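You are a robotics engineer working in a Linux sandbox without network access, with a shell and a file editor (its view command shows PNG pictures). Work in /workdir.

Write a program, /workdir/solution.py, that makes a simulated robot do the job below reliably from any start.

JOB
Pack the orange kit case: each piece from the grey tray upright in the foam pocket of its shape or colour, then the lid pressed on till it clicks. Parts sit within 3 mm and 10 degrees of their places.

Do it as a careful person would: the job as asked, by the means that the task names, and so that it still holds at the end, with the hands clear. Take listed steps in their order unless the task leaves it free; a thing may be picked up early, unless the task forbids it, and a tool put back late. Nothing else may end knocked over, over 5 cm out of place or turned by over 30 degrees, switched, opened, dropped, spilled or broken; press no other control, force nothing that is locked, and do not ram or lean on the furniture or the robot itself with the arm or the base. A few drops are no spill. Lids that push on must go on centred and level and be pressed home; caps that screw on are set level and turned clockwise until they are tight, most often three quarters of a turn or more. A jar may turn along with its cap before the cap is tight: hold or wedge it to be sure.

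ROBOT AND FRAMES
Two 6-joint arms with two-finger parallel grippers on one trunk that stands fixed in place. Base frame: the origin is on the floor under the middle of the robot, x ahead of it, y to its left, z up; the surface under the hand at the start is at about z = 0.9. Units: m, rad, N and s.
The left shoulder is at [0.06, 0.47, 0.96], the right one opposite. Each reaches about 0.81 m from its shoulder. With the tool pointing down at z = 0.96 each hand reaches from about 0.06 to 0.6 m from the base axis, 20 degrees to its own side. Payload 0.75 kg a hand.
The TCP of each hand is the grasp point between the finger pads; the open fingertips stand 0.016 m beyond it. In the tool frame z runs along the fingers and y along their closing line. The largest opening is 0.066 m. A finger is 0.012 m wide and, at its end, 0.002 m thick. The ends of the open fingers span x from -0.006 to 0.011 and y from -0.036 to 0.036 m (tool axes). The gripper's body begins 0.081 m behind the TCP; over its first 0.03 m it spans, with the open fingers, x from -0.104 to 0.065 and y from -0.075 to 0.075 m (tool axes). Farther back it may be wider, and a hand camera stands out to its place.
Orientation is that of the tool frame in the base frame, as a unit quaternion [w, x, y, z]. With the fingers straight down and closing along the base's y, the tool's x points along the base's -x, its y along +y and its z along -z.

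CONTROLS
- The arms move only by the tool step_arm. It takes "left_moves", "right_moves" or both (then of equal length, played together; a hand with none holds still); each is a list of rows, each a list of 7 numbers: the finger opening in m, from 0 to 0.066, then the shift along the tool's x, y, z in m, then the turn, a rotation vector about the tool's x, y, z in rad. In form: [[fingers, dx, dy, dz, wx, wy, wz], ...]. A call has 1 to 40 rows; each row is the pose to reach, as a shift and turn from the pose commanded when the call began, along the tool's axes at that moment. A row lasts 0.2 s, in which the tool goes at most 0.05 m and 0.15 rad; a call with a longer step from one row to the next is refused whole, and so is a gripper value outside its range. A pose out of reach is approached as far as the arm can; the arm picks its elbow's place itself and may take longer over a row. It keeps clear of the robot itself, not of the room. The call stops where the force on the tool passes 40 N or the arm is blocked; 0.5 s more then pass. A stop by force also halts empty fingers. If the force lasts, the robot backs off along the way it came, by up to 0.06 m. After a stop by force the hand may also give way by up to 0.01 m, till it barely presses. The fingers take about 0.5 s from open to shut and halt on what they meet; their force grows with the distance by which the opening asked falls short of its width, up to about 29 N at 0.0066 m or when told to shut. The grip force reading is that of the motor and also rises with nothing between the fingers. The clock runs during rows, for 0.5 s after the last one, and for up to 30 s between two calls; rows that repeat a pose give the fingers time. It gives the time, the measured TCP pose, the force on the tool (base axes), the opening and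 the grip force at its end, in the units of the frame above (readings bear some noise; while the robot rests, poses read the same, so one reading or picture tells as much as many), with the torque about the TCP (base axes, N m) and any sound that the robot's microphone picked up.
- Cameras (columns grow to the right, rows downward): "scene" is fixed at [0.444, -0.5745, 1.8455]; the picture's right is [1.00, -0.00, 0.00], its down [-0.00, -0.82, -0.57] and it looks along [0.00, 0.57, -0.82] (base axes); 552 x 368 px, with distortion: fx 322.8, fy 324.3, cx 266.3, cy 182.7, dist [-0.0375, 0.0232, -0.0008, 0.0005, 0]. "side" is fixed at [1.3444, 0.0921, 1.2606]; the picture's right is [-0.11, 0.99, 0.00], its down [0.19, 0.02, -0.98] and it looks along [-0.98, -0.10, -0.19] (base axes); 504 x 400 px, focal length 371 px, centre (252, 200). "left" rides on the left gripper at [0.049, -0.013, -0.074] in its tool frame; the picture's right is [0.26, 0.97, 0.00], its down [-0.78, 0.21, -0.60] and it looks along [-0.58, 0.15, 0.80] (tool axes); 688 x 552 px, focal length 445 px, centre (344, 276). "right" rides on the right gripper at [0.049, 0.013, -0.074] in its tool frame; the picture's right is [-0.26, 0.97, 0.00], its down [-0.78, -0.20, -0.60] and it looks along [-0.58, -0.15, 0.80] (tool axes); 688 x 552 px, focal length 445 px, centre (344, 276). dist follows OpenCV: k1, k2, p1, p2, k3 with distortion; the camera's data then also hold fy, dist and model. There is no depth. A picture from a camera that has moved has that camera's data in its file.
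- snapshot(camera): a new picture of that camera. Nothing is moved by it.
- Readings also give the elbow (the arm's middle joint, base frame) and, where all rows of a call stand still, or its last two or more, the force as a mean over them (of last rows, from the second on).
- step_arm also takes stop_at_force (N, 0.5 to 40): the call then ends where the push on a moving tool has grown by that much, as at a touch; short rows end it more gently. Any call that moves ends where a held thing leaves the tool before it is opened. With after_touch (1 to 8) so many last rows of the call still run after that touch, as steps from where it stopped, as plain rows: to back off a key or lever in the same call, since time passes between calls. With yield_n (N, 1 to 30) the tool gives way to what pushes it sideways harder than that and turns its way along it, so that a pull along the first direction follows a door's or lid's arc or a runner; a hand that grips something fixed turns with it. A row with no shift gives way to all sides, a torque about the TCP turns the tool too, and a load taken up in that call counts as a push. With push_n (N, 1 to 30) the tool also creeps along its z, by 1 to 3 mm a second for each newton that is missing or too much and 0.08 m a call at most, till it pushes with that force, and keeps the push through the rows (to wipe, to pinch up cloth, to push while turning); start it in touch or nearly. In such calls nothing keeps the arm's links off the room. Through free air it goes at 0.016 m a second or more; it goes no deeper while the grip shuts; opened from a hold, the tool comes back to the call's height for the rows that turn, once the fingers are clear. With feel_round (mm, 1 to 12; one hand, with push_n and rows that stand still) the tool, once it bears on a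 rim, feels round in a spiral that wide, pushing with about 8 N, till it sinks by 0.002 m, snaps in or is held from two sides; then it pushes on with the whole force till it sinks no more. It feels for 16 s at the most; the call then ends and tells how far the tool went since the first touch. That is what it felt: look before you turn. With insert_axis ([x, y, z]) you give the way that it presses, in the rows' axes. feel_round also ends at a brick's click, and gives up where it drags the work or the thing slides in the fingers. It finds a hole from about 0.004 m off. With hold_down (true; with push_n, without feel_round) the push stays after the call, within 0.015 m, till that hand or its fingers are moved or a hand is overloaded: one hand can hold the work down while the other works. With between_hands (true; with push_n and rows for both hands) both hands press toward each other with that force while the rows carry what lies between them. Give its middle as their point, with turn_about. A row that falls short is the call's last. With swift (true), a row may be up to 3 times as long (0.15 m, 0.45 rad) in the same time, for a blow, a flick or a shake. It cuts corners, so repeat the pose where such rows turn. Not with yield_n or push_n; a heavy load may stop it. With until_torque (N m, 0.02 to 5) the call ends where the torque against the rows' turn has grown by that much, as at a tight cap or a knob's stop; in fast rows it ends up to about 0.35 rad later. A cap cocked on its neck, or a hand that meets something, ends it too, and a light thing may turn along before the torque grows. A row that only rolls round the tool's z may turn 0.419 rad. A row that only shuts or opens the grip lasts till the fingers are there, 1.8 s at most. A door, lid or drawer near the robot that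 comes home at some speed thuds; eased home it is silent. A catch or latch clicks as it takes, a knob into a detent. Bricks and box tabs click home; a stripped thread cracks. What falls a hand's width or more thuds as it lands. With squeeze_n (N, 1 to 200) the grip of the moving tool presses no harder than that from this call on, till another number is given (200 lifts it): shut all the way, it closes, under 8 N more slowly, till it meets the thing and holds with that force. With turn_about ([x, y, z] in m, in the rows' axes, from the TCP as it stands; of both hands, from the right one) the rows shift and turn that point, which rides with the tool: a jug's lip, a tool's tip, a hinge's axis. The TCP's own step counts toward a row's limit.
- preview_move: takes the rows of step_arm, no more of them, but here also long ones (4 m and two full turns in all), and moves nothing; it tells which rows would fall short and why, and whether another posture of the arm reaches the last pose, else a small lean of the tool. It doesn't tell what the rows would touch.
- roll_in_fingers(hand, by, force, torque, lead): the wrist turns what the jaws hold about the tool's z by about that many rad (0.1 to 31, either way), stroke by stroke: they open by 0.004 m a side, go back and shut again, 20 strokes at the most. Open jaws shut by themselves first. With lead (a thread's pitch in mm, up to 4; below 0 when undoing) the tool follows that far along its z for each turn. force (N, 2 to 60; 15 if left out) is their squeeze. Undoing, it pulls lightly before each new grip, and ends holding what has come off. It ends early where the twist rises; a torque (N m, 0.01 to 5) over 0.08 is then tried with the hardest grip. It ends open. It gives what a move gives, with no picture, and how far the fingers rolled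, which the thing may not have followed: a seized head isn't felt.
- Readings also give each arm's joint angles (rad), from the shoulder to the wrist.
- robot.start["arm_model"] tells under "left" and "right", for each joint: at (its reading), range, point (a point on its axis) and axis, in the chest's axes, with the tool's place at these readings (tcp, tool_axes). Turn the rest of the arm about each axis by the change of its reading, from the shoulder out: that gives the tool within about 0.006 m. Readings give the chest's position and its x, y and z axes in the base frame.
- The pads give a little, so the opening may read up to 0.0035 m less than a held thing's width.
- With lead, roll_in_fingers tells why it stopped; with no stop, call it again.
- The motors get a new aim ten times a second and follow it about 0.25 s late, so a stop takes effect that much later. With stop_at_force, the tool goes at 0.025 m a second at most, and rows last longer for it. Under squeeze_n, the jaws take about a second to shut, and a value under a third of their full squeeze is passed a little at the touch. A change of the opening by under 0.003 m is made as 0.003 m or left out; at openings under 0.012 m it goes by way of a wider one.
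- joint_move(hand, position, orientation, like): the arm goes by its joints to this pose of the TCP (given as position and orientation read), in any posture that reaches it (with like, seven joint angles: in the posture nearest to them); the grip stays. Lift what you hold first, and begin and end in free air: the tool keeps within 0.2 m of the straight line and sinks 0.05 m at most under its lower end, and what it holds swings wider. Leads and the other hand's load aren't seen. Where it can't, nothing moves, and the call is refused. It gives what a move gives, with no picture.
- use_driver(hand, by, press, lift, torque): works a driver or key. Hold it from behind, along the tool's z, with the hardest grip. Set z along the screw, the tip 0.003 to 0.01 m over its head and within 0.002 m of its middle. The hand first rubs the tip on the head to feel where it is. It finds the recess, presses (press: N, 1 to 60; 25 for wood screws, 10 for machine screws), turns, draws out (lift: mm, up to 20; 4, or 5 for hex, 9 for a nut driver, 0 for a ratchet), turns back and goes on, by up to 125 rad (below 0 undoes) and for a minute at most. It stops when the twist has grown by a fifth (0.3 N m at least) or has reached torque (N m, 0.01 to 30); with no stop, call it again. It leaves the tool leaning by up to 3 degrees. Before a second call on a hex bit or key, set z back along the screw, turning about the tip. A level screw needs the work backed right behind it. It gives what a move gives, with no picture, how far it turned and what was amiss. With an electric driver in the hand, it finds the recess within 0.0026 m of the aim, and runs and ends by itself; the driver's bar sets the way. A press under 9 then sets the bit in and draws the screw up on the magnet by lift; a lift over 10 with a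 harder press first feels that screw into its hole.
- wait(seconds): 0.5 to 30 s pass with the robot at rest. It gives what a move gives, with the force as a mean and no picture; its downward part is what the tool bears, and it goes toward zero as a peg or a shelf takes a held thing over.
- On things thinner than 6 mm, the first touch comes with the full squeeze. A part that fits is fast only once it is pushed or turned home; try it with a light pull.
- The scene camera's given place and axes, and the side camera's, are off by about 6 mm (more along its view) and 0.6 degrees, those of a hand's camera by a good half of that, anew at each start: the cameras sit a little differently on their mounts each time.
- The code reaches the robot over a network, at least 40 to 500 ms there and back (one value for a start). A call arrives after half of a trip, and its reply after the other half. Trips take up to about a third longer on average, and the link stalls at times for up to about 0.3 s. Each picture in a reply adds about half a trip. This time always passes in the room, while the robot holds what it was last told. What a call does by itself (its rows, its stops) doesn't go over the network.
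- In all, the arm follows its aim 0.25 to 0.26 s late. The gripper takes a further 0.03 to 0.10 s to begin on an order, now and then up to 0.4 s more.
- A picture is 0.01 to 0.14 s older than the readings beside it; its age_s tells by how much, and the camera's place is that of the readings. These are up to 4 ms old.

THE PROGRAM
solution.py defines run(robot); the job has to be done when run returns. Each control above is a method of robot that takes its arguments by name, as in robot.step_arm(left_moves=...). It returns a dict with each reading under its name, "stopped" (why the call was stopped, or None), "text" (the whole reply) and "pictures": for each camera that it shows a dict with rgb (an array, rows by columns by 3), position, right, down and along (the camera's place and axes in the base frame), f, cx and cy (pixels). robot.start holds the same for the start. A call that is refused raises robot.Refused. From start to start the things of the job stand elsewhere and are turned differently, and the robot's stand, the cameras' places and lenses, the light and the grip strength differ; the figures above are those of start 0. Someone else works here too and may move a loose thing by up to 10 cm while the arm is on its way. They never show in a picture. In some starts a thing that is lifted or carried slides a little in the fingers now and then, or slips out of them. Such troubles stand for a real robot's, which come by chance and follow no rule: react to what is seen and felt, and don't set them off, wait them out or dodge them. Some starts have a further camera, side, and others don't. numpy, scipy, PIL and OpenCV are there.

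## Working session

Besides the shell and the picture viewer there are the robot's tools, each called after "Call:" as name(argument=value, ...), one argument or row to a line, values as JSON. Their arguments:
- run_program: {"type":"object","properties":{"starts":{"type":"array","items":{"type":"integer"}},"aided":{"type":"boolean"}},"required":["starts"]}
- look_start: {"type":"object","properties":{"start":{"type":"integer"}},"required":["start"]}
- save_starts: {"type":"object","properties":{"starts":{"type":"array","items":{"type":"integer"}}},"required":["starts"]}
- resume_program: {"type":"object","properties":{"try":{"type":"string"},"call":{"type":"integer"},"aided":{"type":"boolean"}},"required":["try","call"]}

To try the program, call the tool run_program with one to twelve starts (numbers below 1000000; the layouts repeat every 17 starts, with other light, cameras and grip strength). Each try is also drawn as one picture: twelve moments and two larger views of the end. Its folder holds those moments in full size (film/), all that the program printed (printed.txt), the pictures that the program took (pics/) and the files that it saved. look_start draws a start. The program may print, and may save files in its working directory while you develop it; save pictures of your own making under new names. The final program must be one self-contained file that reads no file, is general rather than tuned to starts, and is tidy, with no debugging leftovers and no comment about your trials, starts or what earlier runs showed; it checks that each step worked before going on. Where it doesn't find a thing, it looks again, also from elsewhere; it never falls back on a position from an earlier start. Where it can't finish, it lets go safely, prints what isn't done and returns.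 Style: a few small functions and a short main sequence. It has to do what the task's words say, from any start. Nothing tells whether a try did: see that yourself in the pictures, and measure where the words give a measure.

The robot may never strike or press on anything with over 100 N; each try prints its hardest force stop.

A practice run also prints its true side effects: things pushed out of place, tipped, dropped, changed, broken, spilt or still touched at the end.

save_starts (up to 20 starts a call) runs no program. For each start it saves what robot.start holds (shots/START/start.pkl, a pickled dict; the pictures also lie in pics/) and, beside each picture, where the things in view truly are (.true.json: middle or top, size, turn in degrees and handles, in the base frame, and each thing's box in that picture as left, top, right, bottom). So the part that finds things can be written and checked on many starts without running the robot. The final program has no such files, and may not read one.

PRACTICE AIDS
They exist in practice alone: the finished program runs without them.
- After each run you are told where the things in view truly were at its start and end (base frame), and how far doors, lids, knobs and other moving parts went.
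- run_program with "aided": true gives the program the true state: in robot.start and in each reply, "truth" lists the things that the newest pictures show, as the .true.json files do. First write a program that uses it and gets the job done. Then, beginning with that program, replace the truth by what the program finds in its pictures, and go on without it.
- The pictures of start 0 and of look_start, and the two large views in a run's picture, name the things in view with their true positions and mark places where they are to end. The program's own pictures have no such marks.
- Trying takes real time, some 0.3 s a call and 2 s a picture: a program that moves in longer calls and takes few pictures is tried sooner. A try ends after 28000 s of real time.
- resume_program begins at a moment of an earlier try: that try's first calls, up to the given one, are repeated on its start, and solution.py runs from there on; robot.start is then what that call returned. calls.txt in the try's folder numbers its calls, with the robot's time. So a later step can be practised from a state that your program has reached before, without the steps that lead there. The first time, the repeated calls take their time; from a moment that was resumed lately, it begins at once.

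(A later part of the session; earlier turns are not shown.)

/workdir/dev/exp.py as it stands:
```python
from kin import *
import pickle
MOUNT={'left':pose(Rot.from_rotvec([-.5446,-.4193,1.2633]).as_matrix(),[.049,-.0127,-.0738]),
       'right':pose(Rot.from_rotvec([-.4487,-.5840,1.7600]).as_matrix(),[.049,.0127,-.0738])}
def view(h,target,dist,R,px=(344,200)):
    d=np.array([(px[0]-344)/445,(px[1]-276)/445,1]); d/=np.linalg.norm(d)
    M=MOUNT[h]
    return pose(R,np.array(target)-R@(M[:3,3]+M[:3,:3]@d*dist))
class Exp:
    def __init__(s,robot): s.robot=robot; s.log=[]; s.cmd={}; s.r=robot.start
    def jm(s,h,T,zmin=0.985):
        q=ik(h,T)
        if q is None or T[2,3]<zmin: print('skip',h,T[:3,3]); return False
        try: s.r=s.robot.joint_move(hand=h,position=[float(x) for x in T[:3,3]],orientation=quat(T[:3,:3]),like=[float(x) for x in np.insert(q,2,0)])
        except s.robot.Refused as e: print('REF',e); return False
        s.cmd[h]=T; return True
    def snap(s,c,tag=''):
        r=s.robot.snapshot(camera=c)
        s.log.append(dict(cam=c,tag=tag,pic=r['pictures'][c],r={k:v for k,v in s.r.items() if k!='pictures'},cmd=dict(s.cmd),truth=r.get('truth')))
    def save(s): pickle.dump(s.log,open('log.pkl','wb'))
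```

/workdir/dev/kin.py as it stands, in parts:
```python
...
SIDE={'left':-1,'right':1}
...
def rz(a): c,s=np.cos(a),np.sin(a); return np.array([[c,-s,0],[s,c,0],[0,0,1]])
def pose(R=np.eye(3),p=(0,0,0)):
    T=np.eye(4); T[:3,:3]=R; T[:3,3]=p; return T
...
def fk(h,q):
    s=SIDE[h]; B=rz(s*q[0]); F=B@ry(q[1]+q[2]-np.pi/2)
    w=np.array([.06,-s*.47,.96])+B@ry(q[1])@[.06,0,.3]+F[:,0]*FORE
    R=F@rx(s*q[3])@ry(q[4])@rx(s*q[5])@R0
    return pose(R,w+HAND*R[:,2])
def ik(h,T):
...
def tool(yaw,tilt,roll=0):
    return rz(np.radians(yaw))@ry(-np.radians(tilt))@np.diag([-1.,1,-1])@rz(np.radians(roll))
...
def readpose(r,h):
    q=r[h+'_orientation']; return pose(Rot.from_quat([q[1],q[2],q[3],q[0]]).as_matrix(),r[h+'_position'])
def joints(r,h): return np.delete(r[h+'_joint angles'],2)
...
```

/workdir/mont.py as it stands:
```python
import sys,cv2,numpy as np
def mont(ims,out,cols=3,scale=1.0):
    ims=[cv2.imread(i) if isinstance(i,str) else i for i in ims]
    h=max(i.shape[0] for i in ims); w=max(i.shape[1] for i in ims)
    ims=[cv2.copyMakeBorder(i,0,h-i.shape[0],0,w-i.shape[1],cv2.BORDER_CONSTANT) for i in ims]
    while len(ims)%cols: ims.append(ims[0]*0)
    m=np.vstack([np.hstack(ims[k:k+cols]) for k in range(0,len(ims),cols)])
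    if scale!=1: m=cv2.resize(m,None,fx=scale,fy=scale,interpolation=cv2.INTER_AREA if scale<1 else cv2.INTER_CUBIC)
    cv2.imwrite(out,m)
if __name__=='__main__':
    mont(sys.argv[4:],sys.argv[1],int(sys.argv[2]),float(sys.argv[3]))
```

View /workdir/v/a.png

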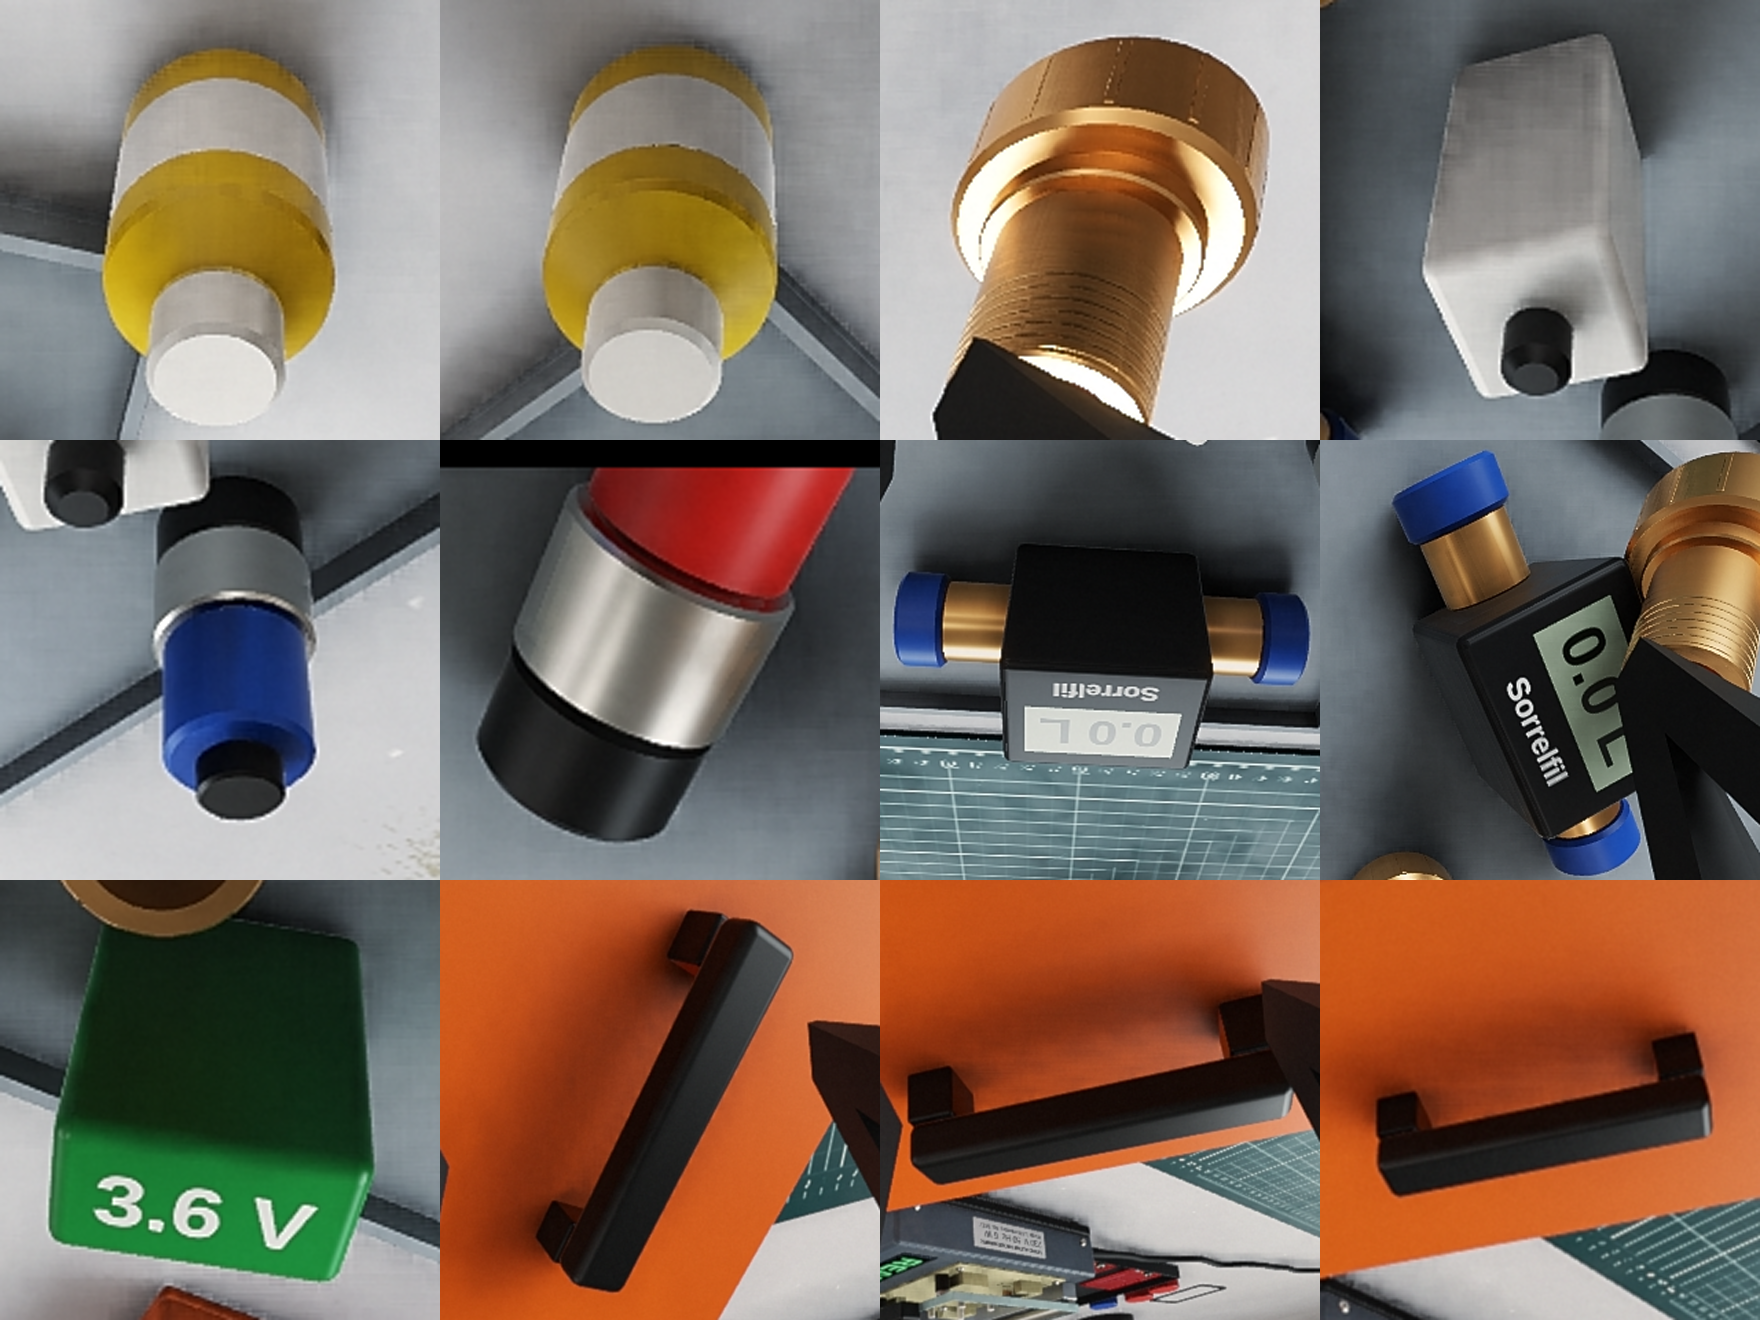

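```bash
cd /workdir/dev; cat >> exp.py <<'EOF'
def rotvec(R): return Rot.from_matrix(R).as_rotvec()
def inv(T): return np.linalg.inv(T)
class Exp2(Exp):
    grip={'left':.066,'right':.066}
    moves=[]
    def rows(s,h,Ts,hold=4,**kw):
        Ts=list(Ts)+[Ts[-1]]*hold
        while Ts:
            B=s.cmd[h]; rows=[]
            while Ts and len(rows)<40 and (not rows or np.linalg.norm(rows[-1][4:])<2.5):
                T=Ts.pop(0); D=inv(B)@T
                rows.append([float(x) for x in [s.grip[h],*D[:3,3],*rotvec(D[:3,:3])]])
            s.r=s.robot.step_arm(**{h+'_moves':rows},**kw); s.cmd[h]=T
            if s.r['stopped']: print('STOP',s.r['stopped'])
        s.moves.append(dict(h=h,cmd=s.cmd[h],r={k:v for k,v in s.r.items() if k not in('pictures','truth','text')}))
    def line(s,h,T,hold=4,step=.03,**kw):
        A=s.cmd[h]; w=rotvec(A[:3,:3].T@T[:3,:3]); d=T[:3,3]-A[:3,3]
        n=int(max(np.linalg.norm(w)/.12,np.linalg.norm(d)/step))+1
        s.rows(h,[pose(A[:3,:3]@Rot.from_rotvec(w*k/n).as_matrix(),A[:3,3]+d*k/n) for k in range(1,n+1)],hold,**kw)
    def arc(s,h,T,hold=4):
        a,b=ik(h,s.cmd[h]),ik(h,T); n=int(abs(a-b).max()/.1)+1
        while True:
            Ts=[fk(h,a+(b-a)*k/n) for k in range(n+1)]
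            if all(np.linalg.norm((inv(A)@B)[:3,3])<.045 and np.linalg.norm(rotvec((inv(A)@B)[:3,:3]))<.135 for A,B in zip(Ts,Ts[1:])): break
            n+=1
        s.rows(h,Ts[1:],hold)
    def raised(s,h,T,z=1.08):
        T=T.copy(); T[2,3]=max(T[2,3],z); sh=np.array([.06,-SIDE[h]*.47])
        for i in range(30):
            if ik(h,T) is not None: return T
            T[:2,3]+=(sh-T[:2,3])*.015
    def go(s,h,T,hold=6):
        if ik(h,T) is None or s.raised(h,T) is None: print('skip',h,T[:3,3]); return False
        if s.cmd[h][2,3]<1.07: s.line(h,s.raised(h,s.cmd[h]),0)
        s.arc(h,s.raised(h,T),0); s.line(h,T,hold); return True
    def save(s): pickle.dump(s.log,open('log.pkl','wb')); pickle.dump(s.moves,open('moves.pkl','wb'))
EOF
cd ..; cat > solution.py <<'EOF'
import sys,time; sys.path.insert(0,'/workdir/dev')
from exp import *
def run(robot):
    t0=time.time()
    e=Exp2(robot); rng=np.random.default_rng(0)
    tr={t['name']:np.array(t['centre']) for t in robot.start['truth']}
    c=tr['orange kit case']+[0,0,.015]
    e.jm('right',pose(tool(0,0),[.3,-.47,1.15])); e.jm('left',pose(tool(0,0),[.3,.3,1.15]))
    h='left'
    for yaw,tilt,roll,d,w in [(-45,40,160,.3,.066),(-45,40,160,.3,.03),(-45,40,160,.3,0)]:
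        e.grip[h]=w
        if e.go(h,view(h,tr['kit goods tray'],d,tool(yaw,tilt,roll),(344,150))): e.snap(h,'tray')
    e.grip[h]=.066
    for n,views in [('trial meter',[(0,15,0,.17),(-90,10,0,.17),(0,30,160,.17)]),('sealant bottle',[(0,15,0,.16),(-60,15,0,.16)]),('radio module',[(30,15,0,.16),(-80,15,0,.16)]),('spare battery pack',[(0,15,0,.16),(-80,15,0,.16)]),('hot line transmitter',[(-80,15,0,.16),(20,20,0,.16)]),('pipe union',[(-80,15,0,.16),(20,20,0,.16)])]:
        for yaw,tilt,roll,d in views:
            T=view(h,tr[n],d,tool(yaw,tilt,roll),(344,150)); T[2,3]=max(T[2,3],1.0)
            if e.go(h,T): e.snap(h,n)
    print('t',time.time()-t0,e.r['time_s'])
    for h,sg in (('left',-1),('right',1)):
        for yaw,tilt,roll,p in [(45,25,0,(.44,.07,1.0)),(45,35,0,(.48,.02,1.0)),(45,45,0,(.5,-.01,1.0)),(0,35,0,(.46,.05,1.0)),(90,35,0,(.46,.05,1.0)),(45,35,165,(.48,.02,1.01)),(45,35,-165,(.48,.02,1.01)),(45,10,0,(.40,.08,1.0))]:
            T=pose(tool(sg*yaw,tilt,roll),[p[0],-sg*p[1]+.02,p[2]])
            if e.go(h,T):
                e.snap(h,'case')
                for k in range(8):
                    U=T.copy(); U[:3,3]+=rng.normal(size=3)*[.004,.004,.003]; U[:3,:3]=Rot.from_rotvec(rng.normal(size=3)*.01).as_matrix()@U[:3,:3]
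                    if ik(h,U) is not None: e.line(h,U,4)
                e.snap(h,'case')
        e.go(h,pose(tool(0,0),[.3,-sg*.47,1.15]))
        print('t',time.time()-t0,e.r['time_s'])
    e.go('right',view('right',[.33,.12,1.17],.26,tool(90,55),(344,180)))
    for yaw in (0,-90,90):
        e.go('left',pose(tool(yaw,0),[.33,.12,1.11])); e.snap('right','grip')
    e.save()
EOF
```

```text
(no output)
```

Call:
run_program(
  starts=[0],
  aided=true,
)

```text
start 0: the program ran to its end; ended at 495 s after 297 calls; force stops 0; side effects: none; picture: runs/005_start0/film.png
truly, at the start (base frame, m): trial meter middle [0.52, 0.402, 0.927], turned -90.0 degrees; spare battery pack middle [0.423, 0.212, 0.929], turned 16.0 degrees; sealant bottle middle [0.364, 0.484, 0.926], turned 164.0 degrees; pipe union middle [0.488, 0.303, 0.927], turned 18.0 degrees; pipe union middle [0.425, 0.36, 0.927], turned 96.0 degrees; hot line transmitter middle [0.523, 0.246, 0.93], turned 139.0 degrees; cold line transmitter middle [0.461, 0.458, 0.93], turned 98.0 degrees; radio module middle [0.43, 0.41, 0.93], turned 149.0 degrees; orange case lid middle [0.541, -0.264, 0.938], turned 63.0 degrees; kit goods tray middle [0.475, 0.332, 0.905], turned -90.0 degrees; flash button middle [0.627, -0.543, 0.943], slid to -0.0 (shut 0.0, open 0.002); orange kit case middle [0.515, 0.02, 0.915], turned -90.0 degrees; programmer lid middle [0.7, -0.5, 0.959], turned to -0.0 degrees (shut 0.0, open 105.0)
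truly, at the end (base frame, m): trial meter middle [0.52, 0.402, 0.927], turned -90.0 degrees; spare battery pack middle [0.423, 0.212, 0.929], turned 16.0 degrees; sealant bottle middle [0.364, 0.484, 0.926], turned 164.0 degrees; pipe union middle [0.488, 0.303, 0.927], turned 18.0 degrees; pipe union middle [0.425, 0.36, 0.927], turned 96.0 degrees; hot line transmitter middle [0.523, 0.246, 0.93], turned 139.0 degrees; cold line transmitter middle [0.461, 0.458, 0.93], turned 98.0 degrees; radio module middle [0.43, 0.41, 0.93], turned 149.0 degrees; orange case lid middle [0.541, -0.264, 0.938], turned 63.0 degrees; orange kit case middle [0.515, 0.02, 0.915], turned -90.0 degrees; kit goods tray middle [0.475, 0.332, 0.905], turned -90.0 degrees; printed meter cover middle [0.715, 0.223, 0.928], turned 3.0 degrees
truly, parts that move: flash button slides from 0 (shut) to 2 (open) mm: -0 at the start, -0 to -0 on the way, -0 at the end; programmer lid turns from 0 (shut) to 105 (open) degrees: -0 at the start, -0 to -0 on the way, -0 at the end; brass union nut turns from 0 (shut) to 360 (open) degrees: 0 at the start, 0 to 0 on the way, 0 at the end; logger rocker switch turns from -11 (shut) to 11 (open) degrees: -11 at the start, -11 to -11 on the way, -11 at the end; back nuts drawer slides from 0 (shut) to 105 (open) mm: 0 at the start, 0 to 0 on the way, 0 at the end; spacers drawer slides from 0 (shut) to 105 (open) mm: 0 at the start, 0 to 0 on the way, 0 at the end; spare drawer slides from 0 (shut) to 105 (open) mm: 0 at the start, 0 to 0 on the way, 0 at the end
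t 94.18265533447266 119.3
t 213.8241844177246 292.1
t 329.65237975120544 468.8
```

```bash
cd /workdir/dev; cat > t3.py <<'EOF'
from kin import *
import pickle
np.set_printoptions(precision=1,suppress=True,linewidth=170)
M=pickle.load(open('../runs/005_start0/moves.pkl','rb'))
prev={}
for i,m in enumerate(M):
    h=m['h']; qc=ik(h,m['cmd']); q=joints(m['r'],h); T=readpose(m['r'],h)
    if h in prev and 46<i<92:
        print(i,h[0],'dcmd',(qc-prev[h][0])*1000,'dq',(q-prev[h][1])*1000,'err',(q-qc)*1000,'xyz',(T[:3,3]-m['cmd'][:3,3])*1000)
    prev[h]=(qc,q)
EOF
python3 t3.py | sed 's/  */ /g'; cd ..;  python3 -c "
import pickle,cv2,sys
from mont import mont
L=pickle.load(open('runs/005_start0/log.pkl','rb'))
print([(i,l['tag']) for i,l in enumerate(L)])
ims=[L[i]['pic']['rgb'][...,::-1].copy() for i in (0,1,2,-3,-2,-1)]
ims[3:]=[(255*(i/255)**.6).astype('uint8') for i in ims[3:]]
mont(ims,'v/a.png',3,1)
"
```

```text
47 l dcmd [ 2.5 -0.2 -5.3 -8. 2.5 8. ] dq [ 2. 0. 2. -9. -3. 7.] err [-5.9 22.5 -6. -1. 13.2 -3. ] xyz [ 2.2 3. -10.4]
48 l dcmd [-18.4 -2.8 20.9 21.1 -28.2 -27.4] dq [ -7. 0. 21. 23. -28. -24.] err [ 5.4 25.4 -5.8 0.9 13.4 0.4] xyz [ -2.1 -1.6 -12.2]
49 l dcmd [ 30.8 -20.7 35.5 -17.9 -10.7 33.4] dq [ 23. -14. 42. -19. -19. 29.] err [-2.4 32. 0.6 -0.2 5.1 -4. ] xyz [ 0.7 1.1 -17.6]
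50 l dcmd [-17.7 20.6 -46.4 -11.2 39.8 -10.6] dq [ -9. 0. -23. -9. 33. -1.] err [ 6.3 11.5 24. 1.9 -1.7 5.6] xyz [ -6.1 0.8 -14.2]
51 l dcmd [ -4.4 6.5 0.4 22.1 -21.6 -9.8] dq [ -2. 0. -2. 16. -19. -9.] err [ 8.7 4.9 21.7 -4.2 0.9 6.5] xyz [ -6.6 0.9 -11.1]
52 l dcmd [ 16.3 -7.9 1.8 -15. 21.2 21.9] dq [ 4. 1. -5. -11. 22. 12.] err [-3.6 13.8 14.8 -0.1 1.7 -3.4] xyz [ -1.1 4.1 -12.7]
53 l dcmd [ 6.3 -0.6 -7.5 -27.4 5. 23.7] dq [ 5. 0. -12. -28. 11. 23.] err [-4.9 14.4 10.3 -0.7 7.7 -4.2] xyz [ -0.7 3.9 -12. ]
54 l dcmd [-30.1 15.3 -20. 47.2 10.5 -35.2] dq [-19. 6. -7. 46. -4. -28.] err [ 6.2 5.1 23.3 -1.9 -6.8 3. ] xyz [ -5.2 1.3 -11.2]
55 l dcmd [ 0. 0.5 -265.6 -1.2 265.1 3. ] dq [ 0. 1. -258. 0. 259. -2.] err [ 6.2 5.6 30.9 -0.6 -12.9 -2. ] xyz [ -3.5 -0.4 -13.5]
56 l dcmd [ 29.1 123.2 -134.6 -19. -171.1 9.1] dq [ 17. 135. -164. -18. -137. 7.] err [-5.9 17.5 1.5 0.3 21.2 -4.1] xyz [ 1.3 4. -13.5]
57 l dcmd [ 0. -3.7 273.5 -1.9 -269.8 3.4] dq [ 0. 7. 277. 0. -275. 2.] err [-5.9 28.1 5.1 2.2 16. -5.4] xyz [ 0. 4.4 -19.6]
58 l dcmd [-19.4 -0.3 0.2 19.4 -8.6 -18.7] dq [ -7. -2. 7. 16. -25. -12.] err [ 6.5 26.4 11.9 -1.1 -0.4 1.2] xyz [ -4.2 -1.4 -20.9]
59 l dcmd [ 27.8 -19.8 29.6 -35.8 -4.2 23.6] dq [ 16. -11. 18. -28. 4. 15.] err [-5.3 35.2 0.3 6.6 7.8 -7.4] xyz [ 1.3 2. -21.9]
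60 l dcmd [ -1.7 25.3 -55.3 19.8 31.9 -0.7] dq [ 0. 0. -25. 16. 19. 0.] err [-3.6 9.9 30.6 2.9 -5.1 -6.8] xyz [ -2.4 5. -17.7]
61 l dcmd [-27.3 -12. 36.2 25.1 -38.2 -25.7] dq [-23. 0. 19. 28. -35. -22.] err [ 0.7 21.9 13.4 5.7 -1.9 -3.1] xyz [ -2.7 0.3 -18.7]
62 l dcmd [ 19. 13.8 -35.1 -29.6 22.5 30.9] dq [ 12. 0. -21. -35. 21. 29.] err [-6.3 8. 27.5 0.3 -3.4 -5. ] xyz [ -0.8 6.6 -15.7]
63 l dcmd [-13.5 -32.1 66. 23.5 -27.1 -45. ] dq [ 0. -7. 46. 17. -21. -29.] err [ 7.2 33.1 7.5 -6.2 2.7 11. ] xyz [ -3.2 -1.2 -23.5]
64 l dcmd [ 28. 6.7 -18.9 -61.2 24.5 77.7] dq [ 14. 0. -7. -50. 23. 57.] err [-6.8 26.4 19.5 5.1 1.2 -9.6] xyz [ -0.6 4.6 -23.8]
65 l dcmd [-20.2 -2.7 17.3 44. -23.2 -39.1] dq [ -5. 0. 5. 33. -25. -19.] err [ 8.4 29.2 7.1 -5.9 -0.6 10.5] xyz [ -3.7 -2.3 -20.2]
66 l dcmd [ 0. -2.6 -267.7 1.1 270.2 -1.8] dq [ -5. -12. -248. 9. 264. -14.] err [ 3.4 19.7 26.8 2. -6.9 -1.7] xyz [ -1.7 -1. -21.9]
67 l dcmd [ 21.3 56.2 -18.3 -21.3 -208.7 16.4] dq [ 14. 49. -33. -21. -185. 14.] err [-3.9 12.6 12.1 2.3 16.8 -4. ] xyz [ 0. 4.2 -15.4]
68 l dcmd [ -0. 13.3 245.5 -8.6 -258.7 11.6] dq [ 0. 11. 241. -13. -272. 12.] err [-3.9 10.3 7.5 -2.1 3.5 -3.7] xyz [ 0.7 3.4 -10.2]
69 l dcmd [ 1.4 7.9 3.4 1.5 -17.7 16.4] dq [ 0. 7. 2. -1. -13. 18.] err [-5.3 9.4 6.1 -4.6 8.3 -2.1] xyz [ 1.5 4.5 -8.7]
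70 l dcmd [ 6.3 -5.6 -9.4 -15. 7.7 7.1] dq [2. 0. 0. 0. 7. 0.] err [-9.6 14.9 15.5 10.4 7.5 -9.2] xyz [ 1. 6.2 -16.1]
71 l dcmd [ 4.5 -27.9 54.4 -7.2 -11.9 3.2] dq [ 8. -6. 43. -14. -10. 9.] err [-6.1 36.8 4.1 3.6 9.4 -3.4] xyz [ 1.2 3.2 -25.8]
72 l dcmd [ -9.1 44.1 -99.2 7.2 65.8 -5.7] dq [ 0. 18. -87. -2. 63. 0.] err [ 3. 10.7 16.3 -5.6 6.6 2.3] xyz [ -4.1 1.7 -15. ]
73 l dcmd [-17.1 -24.6 65.5 51.2 -64.1 -60.8] dq [-14. 2. 44. 51. -56. -56.] err [ 6.1 37.3 -5.2 -5.7 14.8 7. ] xyz [ -2.4 -2. -22.3]
74 l dcmd [ 22. -16.1 35.1 -54.5 -21.5 61.8] dq [ 13. -20. 47. -51. -30. 56.] err [-2.9 33.4 6.8 -2.2 6.3 1.3] xyz [ 1.1 3.3 -25. ]
75 l dcmd [-15. 19.3 -53.1 16.4 65.3 -16.9] dq [ -4. 0. -33. 17. 56. -18.] err [ 8.1 14.1 26.9 -1.5 -3. 0.1] xyz [ -6.9 -0.1 -19.3]
76 l dcmd [ 15.4 -32.6 56. -15.4 -34.6 16.7] dq [ 4. -10. 35. -12. -28. 14.] err [-3.3 36.6 5.9 1.8 3.7 -2.5] xyz [ 1.4 2.6 -25.5]
77 l dcmd [ 0. -19. -233.5 12.6 252.2 -16.8] dq [ 0. -16. -229. 9. 248. -10.] err [-3.3 39.6 10.3 -1.7 -0.5 4.2] xyz [ 3.2 -0.4 -30. ]
78 l dcmd [ 128.6 35.5 -130.8 -458.2 514.4 907. ] dq [ 129. 7. -127. -450. 515. 898.] err [-3. 11.1 14.1 6.4 0.1 -4.7] xyz [ 0.4 1.5 -11.8]
79 l dcmd [ 0. -8.4 281.5 -44.8 -237.6 142.2] dq [ 0. 7. 275. -49. -239. 145.] err [-3. 26.5 7.6 2.2 -1.3 -2. ] xyz [ 0.3 1.8 -17.7]
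80 l dcmd [ 3. 10.9 4.3 -15.1 -10.2 25.5] dq [ 0. 0. 2. -7. -6. 16.] err [ -6. 15.6 5.3 10.4 2.8 -11.5] xyz [ 0.2 2.6 -11.5]
81 l dcmd [ -4.5 -21.2 21.3 18.1 -15.1 -30.2] dq [ 0. -3. 26. 8. -19. -12.] err [-1.5 33.8 10. 0.3 -1.1 6.7] xyz [ -0.3 1.5 -22.1]
82 l dcmd [-6.5 4.3 -5.6 11.7 -7.6 9.4] dq [ 0. 0. -2. 18. -5. -2.] err [ 5. 29.5 13.6 6.6 1.5 -4.7] xyz [ -4.4 -0.4 -21.2]
83 l dcmd [ 10.2 -3.3 -23.3 -7. 37.3 -23.9] dq [ 0. -2. -17. -7. 37. -14.] err [-5.2 30.9 19.8 6.5 1.2 5.2] xyz [ -1.1 4.5 -24.8]
84 l dcmd [-19.4 16.2 -22.3 9.2 9.5 -7.8] dq [ -7. 0. -28. 5. 8. -9.] err [ 7.1 14.7 14.1 2.3 -0.3 4. ] xyz [ -4.5 -0.5 -13.6]
85 l dcmd [ 20.6 1. 35. -44.9 -29.1 42.2] dq [ 10. 0. 18. -35. -22. 27.] err [ -3.5 13.7 -2.9 12.2 6.8 -11.2] xyz [-0.1 1.1 -7.7]
86 l dcmd [ 4.2 2.3 -30.6 23.5 27.9 -6.8] dq [ 2. 0. -11. 18. 22. 0.] err [-5.7 11.4 16.8 6.7 0.9 -4.4] xyz [ -0.3 4.8 -13.3]
87 l dcmd [ -8.7 -44.8 82. -15.7 -54.3 4. ] dq [ 0. -14. 58. -14. -45. 7.] err [ 3. 42.2 -7.2 8.4 10.2 -1.4] xyz [ -1.3 -2.2 -21.6]
88 l dcmd [ 0. -2.2 -260.3 51.5 226.2 -143.2] dq [ 0. -11. -231. 43. 211. -126.] err [ 3. 33.4 22.1 -0.1 -4.9 15.8] xyz [ -0.6 -2.1 -26.5]
89 l dcmd [ -330.2 45.4 -82. 1006.3 53. -1933. ] dq [ -325. 23. -92. 995. 61. -1941.] err [ 8.2 11.1 12.1 -11.4 3.1 7.7] xyz [ -2.8 -1.1 -12. ]
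90 l dcmd [ 0. -8.4 281.5 44.8 -237.6 -142.2] dq [ -3. 7. 277. 51. -241. -150.] err [ 5.2 26.5 7.6 -5.2 -0.3 -0. ] xyz [ -2.3 0. -17.8]
91 l dcmd [ 1.4 15.4 -28.8 -23.2 12. 4.8] dq [ -2. 0. -15. -18. 13. 0.] err [ 1.8 11.1 21.4 -0. 0.7 -4.9] xyz [ -4.4 1.5 -13.4]
[(0, 'tray'), (1, 'tray'), (2, 'tray'), (3, 'trial meter'), (4, 'trial meter'), (5, 'trial meter'), (6, 'sealant bottle'), (7, 'sealant bottle'), (8, 'radio module'), (9, 'radio module'), (10, 'spare battery pack'), (11, 'spare battery pack'), (12, 'hot line transmitter'), (13, 'hot line transmitter'), (14, 'pipe union'), (15, 'pipe union'), (16, 'case'), (17, 'case'), (18, 'case'), (19, 'case'), (20, 'case'), (21, 'case'), (22, 'case'), (23, 'case'), (24, 'case'), (25, 'case'), (26, 'case'), (27, 'case'), (28, 'case'), (29, 'case'), (30, 'case'), (31, 'case'), (32, 'case'), (33, 'case'), (34, 'case'), (35, 'case'), (36, 'case'), (37, 'case'), (38, 'case'), (39, 'case'), (40, 'case'), (41, 'case'), (42, 'case'), (43, 'case'), (44, 'case'), (45, 'case'), (46, 'case'), (47, 'case'), (48, 'grip'), (49, 'grip'), (50, 'grip')]
```

View /workdir/v/a.png

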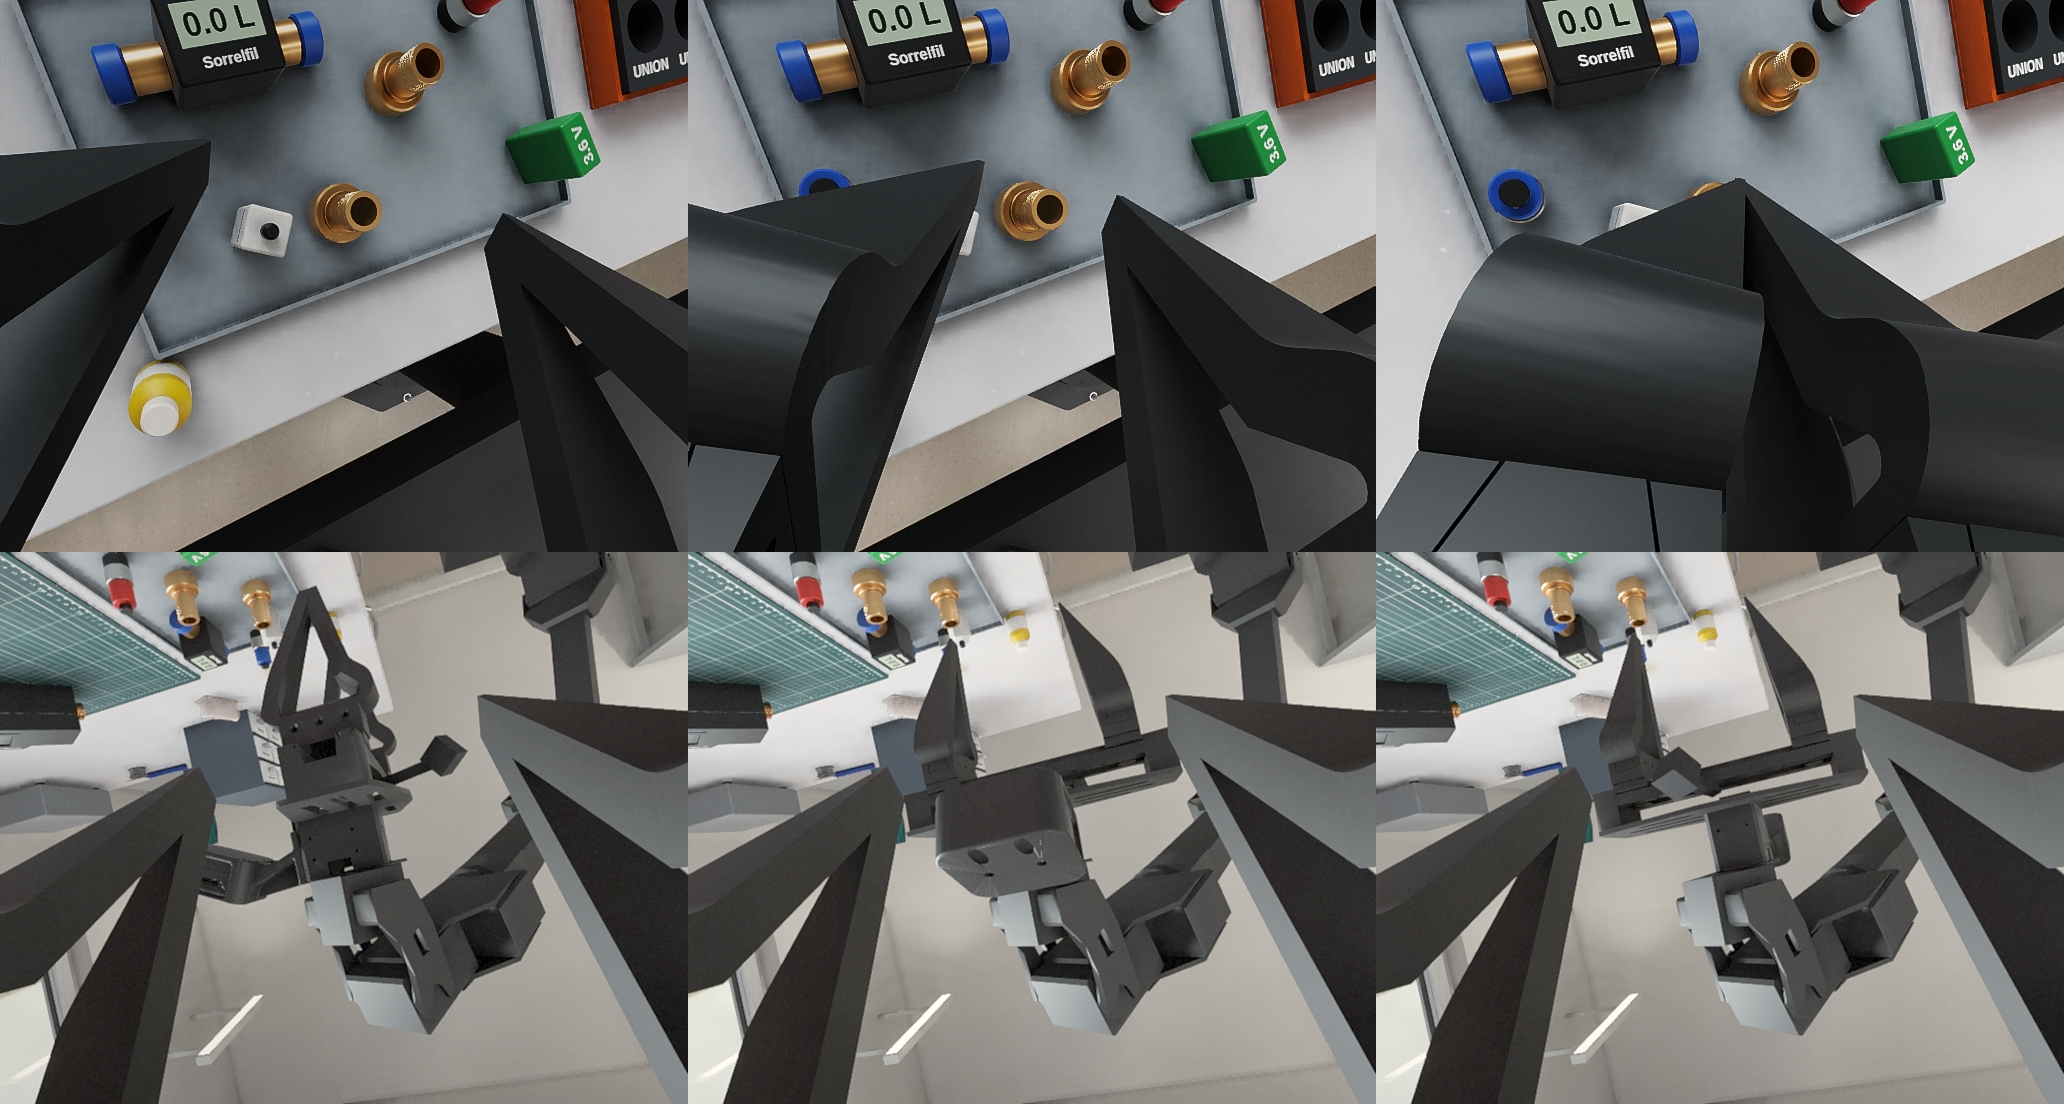

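```bash
cd /workdir; cat > solution.py <<'EOF'
import sys,time; sys.path.insert(0,'/workdir/dev')
from exp import *
np.set_printoptions(precision=1,suppress=True,linewidth=170)
def run(robot):
    e=Exp2(robot); h='left'
    e.jm('left',pose(tool(0,0),[.3,.3,1.15]))
    T=pose(tool(-45,35),[.46,.06,1.0]); e.go(h,T); q0=ik(h,T)
    seq=list(range(0,40,4))+list(range(40,-20,-4))
    for k in seq:
        q=q0+k*.001*np.array([1,1,-1,1,1,1]); e.rows(h,[fk(h,q)],2)
        print(k,(ik(h,readpose(e.r,h))-q0)*1000,(joints(e.r,h)-q0)*1000,e.r['left_ft_force'],e.r['time_s'])
    for k in range(3):
        e.r=robot.wait(seconds=1); print('w',(ik(h,readpose(e.r,h))-q0)*1000,(joints(e.r,h)-q0)*1000,e.r['left_position'])
    for k in [0,0,10,20,24,28,32,20,10,0,-4,-8,-12]:
        q=q0+k*.001*np.array([1,1,-1,1,1,1]); e.jm(h,fk(h,q),.9)
        print('jm',k,(ik(h,readpose(e.r,h))-q0)*1000,(joints(e.r,h)-q0)*1000,e.r['time_s'])
    e.save()
EOF
```

```text
(no output)
```

Call:
run_program(
  starts=[0],
)

```text
start 0: the program ran to its end; ended at 50 s after 44 calls; force stops 0; side effects: none; picture: runs/006_start0/film.png
truly, at the start (base frame, m): trial meter middle [0.52, 0.402, 0.927], turned -90.0 degrees; spare battery pack middle [0.423, 0.212, 0.929], turned 16.0 degrees; sealant bottle middle [0.364, 0.484, 0.926], turned 164.0 degrees; pipe union middle [0.488, 0.303, 0.927], turned 18.0 degrees; pipe union middle [0.425, 0.36, 0.927], turned 96.0 degrees; hot line transmitter middle [0.523, 0.246, 0.93], turned 139.0 degrees; cold line transmitter middle [0.461, 0.458, 0.93], turned 98.0 degrees; radio module middle [0.43, 0.41, 0.93], turned 149.0 degrees; orange case lid middle [0.541, -0.264, 0.938], turned 63.0 degrees; kit goods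 tray middle [0.475, 0.332, 0.905], turned -90.0 degrees; flash button middle [0.627, -0.543, 0.943], slid to -0.0 (shut 0.0, open 0.002); orange kit case middle [0.515, 0.02, 0.915], turned -90.0 degrees; programmer lid middle [0.7, -0.5, 0.959], turned to -0.0 degrees (shut 0.0, open 105.0)
truly, at the end (base frame, m): trial meter middle [0.52, 0.402, 0.927], turned -90.0 degrees; spare battery pack middle [0.423, 0.212, 0.929], turned 16.0 degrees; sealant bottle middle [0.364, 0.484, 0.926], turned 164.0 degrees; pipe union middle [0.488, 0.303, 0.927], turned 18.0 degrees; pipe union middle [0.425, 0.36, 0.927], turned 96.0 degrees; hot line transmitter middle [0.523, 0.246, 0.93], turned 139.0 degrees; cold line transmitter middle [0.461, 0.458, 0.93], turned 98.0 degrees; radio module middle [0.43, 0.41, 0.93], turned 149.0 degrees; orange case lid middle [0.541, -0.264, 0.938], turned 63.0 degrees; orange kit case middle [0.515, 0.02, 0.915], turned -90.0 degrees; kit goods tray middle [0.475, 0.332, 0.905], turned -90.0 degrees; white probe lead middle [0.744, -0.014, 0.905]; printed meter cover middle [0.715, 0.223, 0.928], turned 3.0 degrees; display lens middle [0.678, -0.138, 0.904], turned 145.0 degrees; brass check valve middle [0.755, 0.15, 0.925], turned 92.0 degrees; grey printed turbine body middle [0.781, -0.057, 0.921], turned 96.0 degrees
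truly, parts that move: flash button slides from 0 (shut) to 2 (open) mm: -0 at the start, -0 to -0 on the way, -0 at the end; programmer lid turns from 0 (shut) to 105 (open) degrees: -0 at the start, -0 to -0 on the way, -0 at the end
2  48.1 -22.6  35.6  36.6  29.3] [-0.5, -0.9, -0.3] 21.3
28 [ 33.8  46.2 -21.1  32.   35.2  27.9] [ 33.2  48.1 -22.6  31.6  36.6  27.3] [1.6, -0.9, 0.8] 22.4
24 [ 32.4  45.2 -17.1  19.7  26.3  27. ] [ 33.2  48.1 -21.6  17.6  29.6  29.3] [0.6, -1.1, 0.7] 23.6
20 [ 27.   46.2 -12.3  22.1  22.6  27.7] [ 28.2  48.1 -14.6  19.6  22.6  29.3] [2.4, -2.5, 1.1] 24.8
16 [25.2 46.  -8.1 18.  16.8 23.3] [25.2 48.1 -8.6 19.6 16.6 22.3] [1.3, -2.2, 0.4] 25.9
12 [19.1 45.1 -7.5  6.1 16.6 18.5] [19.2 46.1 -8.6  9.6 16.6 16.3] [1.3, -2.9, -0.1] 27.1
8 [18.6 43.2 -6.2  5.1 17.5 15.7] [18.2 44.1 -8.6  5.6 18.6 15.3] [1.4, -2.5, -0.8] 28.3
4 [12.7 37.2 -5.5  5.4 15.3  8.9] [12.2 39.1 -7.6  5.6 15.6  8.3] [2.3, -3.1, 0.6] 29.5
0 [ 7.2 34.5  0.  -1.2 10.4  0.2] [ 7.2 35.1 -1.6 -1.4  9.6 -0.7] [1.9, -2.0, -0.3] 30.6
-4 [ 1.3 28.7  7.4 -0.6 -0.1 -1. ] [ 2.2 30.1  5.4 -1.4 -0.4 -0.7] [2.3, -2.8, 1.3] 31.8
-8 [-1.1 27.1  9.3 -1.7 -3.4 -7.4] [-1.8 28.1  6.4 -1.4 -2.4 -5.7] [1.5, -2.8, -0.7] 33.0
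-12 [ -4.   21.1  16.  -11.   -6.4 -10.2] [ -4.8  23.1  13.4  -8.4  -5.4 -12.7] [2.3, -1.3, 1.1] 34.1
-16 [ -7.2  18.1  20.4 -15.7 -10.  -10.9] [ -6.8  21.1  15.4 -15.4  -5.4 -12.7] [2.6, -2.0, 0.1] 35.3
w [ -7.8  17.6  21.  -15.3 -10.  -11.8] [ -6.8  20.1  15.4 -15.4  -5.4 -12.7] [0.4629, 0.0664, 0.9826]
w [ -8.1  17.   21.5 -15.  -10.  -12.2] [ -8.8  20.1  17.4 -15.4  -7.4 -12.7] [0.4629, 0.0666, 0.9827]
w [ -7.9  17.3  21.1 -15.1  -9.9 -12. ] [ -8.8  20.1  17.4 -15.4  -7.4 -12.7] [0.4629, 0.0665, 0.9827]
jm 0 [-4.5 16.9 20.2 -7.6 -0.3  4.2] [-4.8 20.1 17.4 -8.4  1.6  4.3] 40.8
jm 0 [-2.5 18.  17.8 -9.1  1.1  6.9] [-2.8 20.1 17.4 -8.4  1.6  4.3] 41.5
jm 10 [ 4.  17.4 11.9  9.6  8.3  5.8] [ 4.2 20.1  8.4 10.6 11.6  4.3] 42.3
jm 20 [13.4 28.1 -0.5 18.8 21.9 17. ] [14.2 30.1 -1.6 17.6 22.6 16.3] 43.1
jm 24 [19.5 30.3 -1.5 17.8 21.7 23.5] [19.2 32.1 -3.6 17.6 22.6 23.3] 43.9
jm 28 [23.5 33.6 -4.8 20.2 23.6 31. ] [23.2 35.1 -8.6 21.6 25.6 29.3] 44.6
jm 32 [23.8 38.9 -8.1 35.7 24.8 26.4] [ 25.2  41.1 -10.6  35.6  27.6  27.3] 45.4
jm 20 [24.6 39.6 -9.8 27.2 23.6 17.4] [ 25.2  41.1 -10.6  28.6  23.6  15.3] 46.2
jm 10 [17.8 39.1 -9.3  6.6 17.8 16.2] [ 18.2  41.1 -10.6   7.6  18.6  15.3] 47.0
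jm 0 [ 5.3 34.4  2.9  3.5  2.7  3.7] [ 4.2 35.1  1.4  5.6  2.6 -0.7] 47.7
jm -4 [-0.7 29.7  9.3  2.4 -2.8 -8.3] [ 0.2 32.1  6.4  2.6 -0.4 -9.7] 48.5
jm -8 [-1.  27.2  9.8 -6.  -2.3 -7. ] [-1.8 28.1  6.4 -8.4 -0.4 -5.7] 49.3
jm -12 [ -4.7  23.1  11.9 -13.6  -1.7  -5. ] [ -4.8  25.1  10.4 -11.4  -0.4  -5.7] 50.0
```

```bash
cd /workdir; sed 's/  */ /g' runs/006*/printed.txt | head -22
```

```text
0 [-2. 12.4 -5.1 2.2 9.7 3.8] [-1.8 13.1 -5.6 0.6 8.6 4.3] [-1.1, 0.1, 1.5] 7.3
4 [-1.5 13.1 -1.5 2.9 7.1 4. ] [-1.8 14.1 -3.6 3.6 9.6 2.3] [-0.6, 0.1, 0.6] 8.4
8 [-1.1 15.7 -1.1 19.3 9.4 -1. ] [-1.8 18.1 -3.6 17.6 9.6 -2.7] [0.0, 0.1, 0.4] 9.6
12 [ 4.6 20.5 -0.9 6.9 13.5 14.3] [ 4.2 21.1 -3.6 10.6 15.6 9.3] [-1.0, 2.0, 0.8] 10.8
16 [ 9.6 24.9 -1.5 13.3 18.3 10.4] [ 9.2 27.1 -3.6 12.6 18.6 9.3] [-1.7, 2.0, -0.2] 11.9
20 [16. 25.4 0.4 17.5 14.7 19.4] [16.2 28.1 -3.6 15.6 18.6 18.3] [-1.5, 0.2, -0.1] 13.1
24 [20.8 33.1 -6.4 15.9 24.1 28.5] [19.2 34.1 -8.6 15.6 25.6 25.3] [-2.3, 2.6, -1.2] 14.3
28 [25.4 33.2 -6.6 18.9 25.7 33.5] [25.2 35.1 -8.6 19.6 27.6 30.3] [-1.8, 3.1, -0.6] 15.4
32 [27.7 36.4 -9.6 31.8 29.1 34.9] [ 26.2 37.1 -10.6 31.6 27.6 32.3] [-1.3, 2.9, 0.5] 16.6
36 [ 31.5 41.6 -16. 36. 39.3 33. ] [ 32.2 42.1 -17.6 35.6 39.6 32.3] [-3.8, 2.2, -1.2] 17.8
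40 [ 33.3 47. -21.6 40.8 41.5 35.2] [ 33.2 48.1 -22.6 40.6 43.6 36.3] [-2.2, 3.2, -0.4] 18.9
36 [ 34.6 46.3 -20.5 27.4 40.7 44.9] [ 33.2 48.1 -22.6 29.6 43.6 41.3] [-1.0, 1.1, -0.2] 20.1
32 [ 33.7 46.4 -21.4 36.3 35.5 30.3] [ 33.2 48.1 -22.6 35.6 36.6 29.3] [-0.5, -0.9, -0.3] 21.3
28 [ 33.8 46.2 -21.1 32. 35.2 27.9] [ 33.2 48.1 -22.6 31.6 36.6 27.3] [1.6, -0.9, 0.8] 22.4
24 [ 32.4 45.2 -17.1 19.7 26.3 27. ] [ 33.2 48.1 -21.6 17.6 29.6 29.3] [0.6, -1.1, 0.7] 23.6
20 [ 27. 46.2 -12.3 22.1 22.6 27.7] [ 28.2 48.1 -14.6 19.6 22.6 29.3] [2.4, -2.5, 1.1] 24.8
16 [25.2 46. -8.1 18. 16.8 23.3] [25.2 48.1 -8.6 19.6 16.6 22.3] [1.3, -2.2, 0.4] 25.9
12 [19.1 45.1 -7.5 6.1 16.6 18.5] [19.2 46.1 -8.6 9.6 16.6 16.3] [1.3, -2.9, -0.1] 27.1
8 [18.6 43.2 -6.2 5.1 17.5 15.7] [18.2 44.1 -8.6 5.6 18.6 15.3] [1.4, -2.5, -0.8] 28.3
4 [12.7 37.2 -5.5 5.4 15.3 8.9] [12.2 39.1 -7.6 5.6 15.6 8.3] [2.3, -3.1, 0.6] 29.5
0 [ 7.2 34.5 0. -1.2 10.4 0.2] [ 7.2 35.1 -1.6 -1.4 9.6 -0.7] [1.9, -2.0, -0.3] 30.6
-4 [ 1.3 28.7 7.4 -0.6 -0.1 -1. ] [ 2.2 30.1 5.4 -1.4 -0.4 -0.7] [2.3, -2.8, 1.3] 31.8
```

```bash
cd /workdir/dev; cat > t3.py <<'EOF'
from exp import *
np.set_printoptions(precision=1,suppress=True,linewidth=170)
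M=pickle.load(open('../runs/006_start0/moves.pkl','rb'))
B=rz(np.radians(-45))
for i,m in enumerate(M[2:]):
    h=m['h']; T=readpose(m['r'],h)
    print(i,'cmd',(m['cmd'][:3,3]-M[2]['cmd'][:3,3])@B*1000,'err',(T[:3,3]-m['cmd'][:3,3])@B*1000,rotvec(T[:3,:3]@m['cmd'][:3,:3].T)@B*1000)
EOF
python3 t3.py | sed 's/  */ /g'
```

```text
0 cmd [0. 0. 0.] err [-0. 0.8 -6.1] [-4. 17. 5.7]
1 cmd [ 0.3 -2.9 -1.1] err [-0.7 3.3 -6.6] [ 1.4 14.7 5.3]
2 cmd [ 0.6 -5.7 -2.2] err [-1.4 3.7 -7.4] [-5.7 16.1 3.8]
3 cmd [ 0.9 -8.6 -3.4] err [-2.4 5. -9.5] [ 4.2 21.1 8.4]
4 cmd [ 1.2 -11.5 -4.5] err [ -3.3 4.2 -11.2] [ 6.5 25.6 1.2]
5 cmd [ 1.5 -14.3 -5.6] err [ -3.5 2.7 -10.7] [ 3.4 20.3 3. ]
6 cmd [ 1.7 -17.2 -6.7] err [ -3.6 3.1 -12.3] [ 6.6 26.6 5.4]
7 cmd [ 2. -20.1 -7.8] err [ -4.2 3. -11.4] [ 7. 24.2 5.5]
8 cmd [ 2.2 -23. -8.9] err [ -4.4 2.7 -11.2] [-0.3 23.9 6.8]
9 cmd [ 2.4 -25.9 -10. ] err [ -4.8 2.8 -11.6] [ 3. 28.7 1.9]
10 cmd [ 2.5 -28.8 -11.1] err [ -4.1 3.9 -11.6] [ 3.1 26.7 2.7]
11 cmd [ 2.4 -25.9 -10. ] err [ -4. 2.2 -12.7] [ 5.3 30.4 7.1]
12 cmd [ 2.2 -23. -8.9] err [ -2.7 -1.5 -12.9] [-2. 28.6 -2.3]
13 cmd [ 2. -20.1 -7.8] err [ -2.5 -3.8 -14. ] [-2.4 32.5 -5.2]
14 cmd [ 1.7 -17.2 -6.7] err [ -1.6 -4.1 -15.2] [ 3.9 30.2 -6.7]
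15 cmd [ 1.5 -14.3 -5.6] err [ -1.7 -4.3 -18.4] [-4.8 36.8 -0.1]
16 cmd [ 1.2 -11.5 -4.5] err [ -1.4 -5.5 -20.4] [-4.6 38.8 -2.7]
17 cmd [ 0.9 -8.6 -3.4] err [ -1. -3.2 -21.2] [ 3.5 42. -2.8]
18 cmd [ 0.6 -5.7 -2.2] err [ -1.2 -5.6 -22. ] [-0.1 46.6 -4.6]
19 cmd [ 0.3 -2.9 -1.1] err [ -0.7 -5.1 -19.7] [-3. 43.1 -4.2]
20 cmd [0. 0. 0.] err [ -0.8 -3.9 -20.9] [ 2. 44.9 -7.1]
21 cmd [-0.4 2.8 1.1] err [ -0.4 -3.5 -20.5] [-4.4 40. -2. ]
22 cmd [-0.7 5.7 2.2] err [ 0. -4.8 -21.1] [-6.1 41.1 -5.1]
23 cmd [-1.1 8.5 3.4] err [ -0.7 -4.7 -21.2] [-1.7 42.6 -6.2]
24 cmd [-1.5 11.3 4.5] err [ -0.8 -5. -22. ] [-2.9 44.5 -4.4]
```

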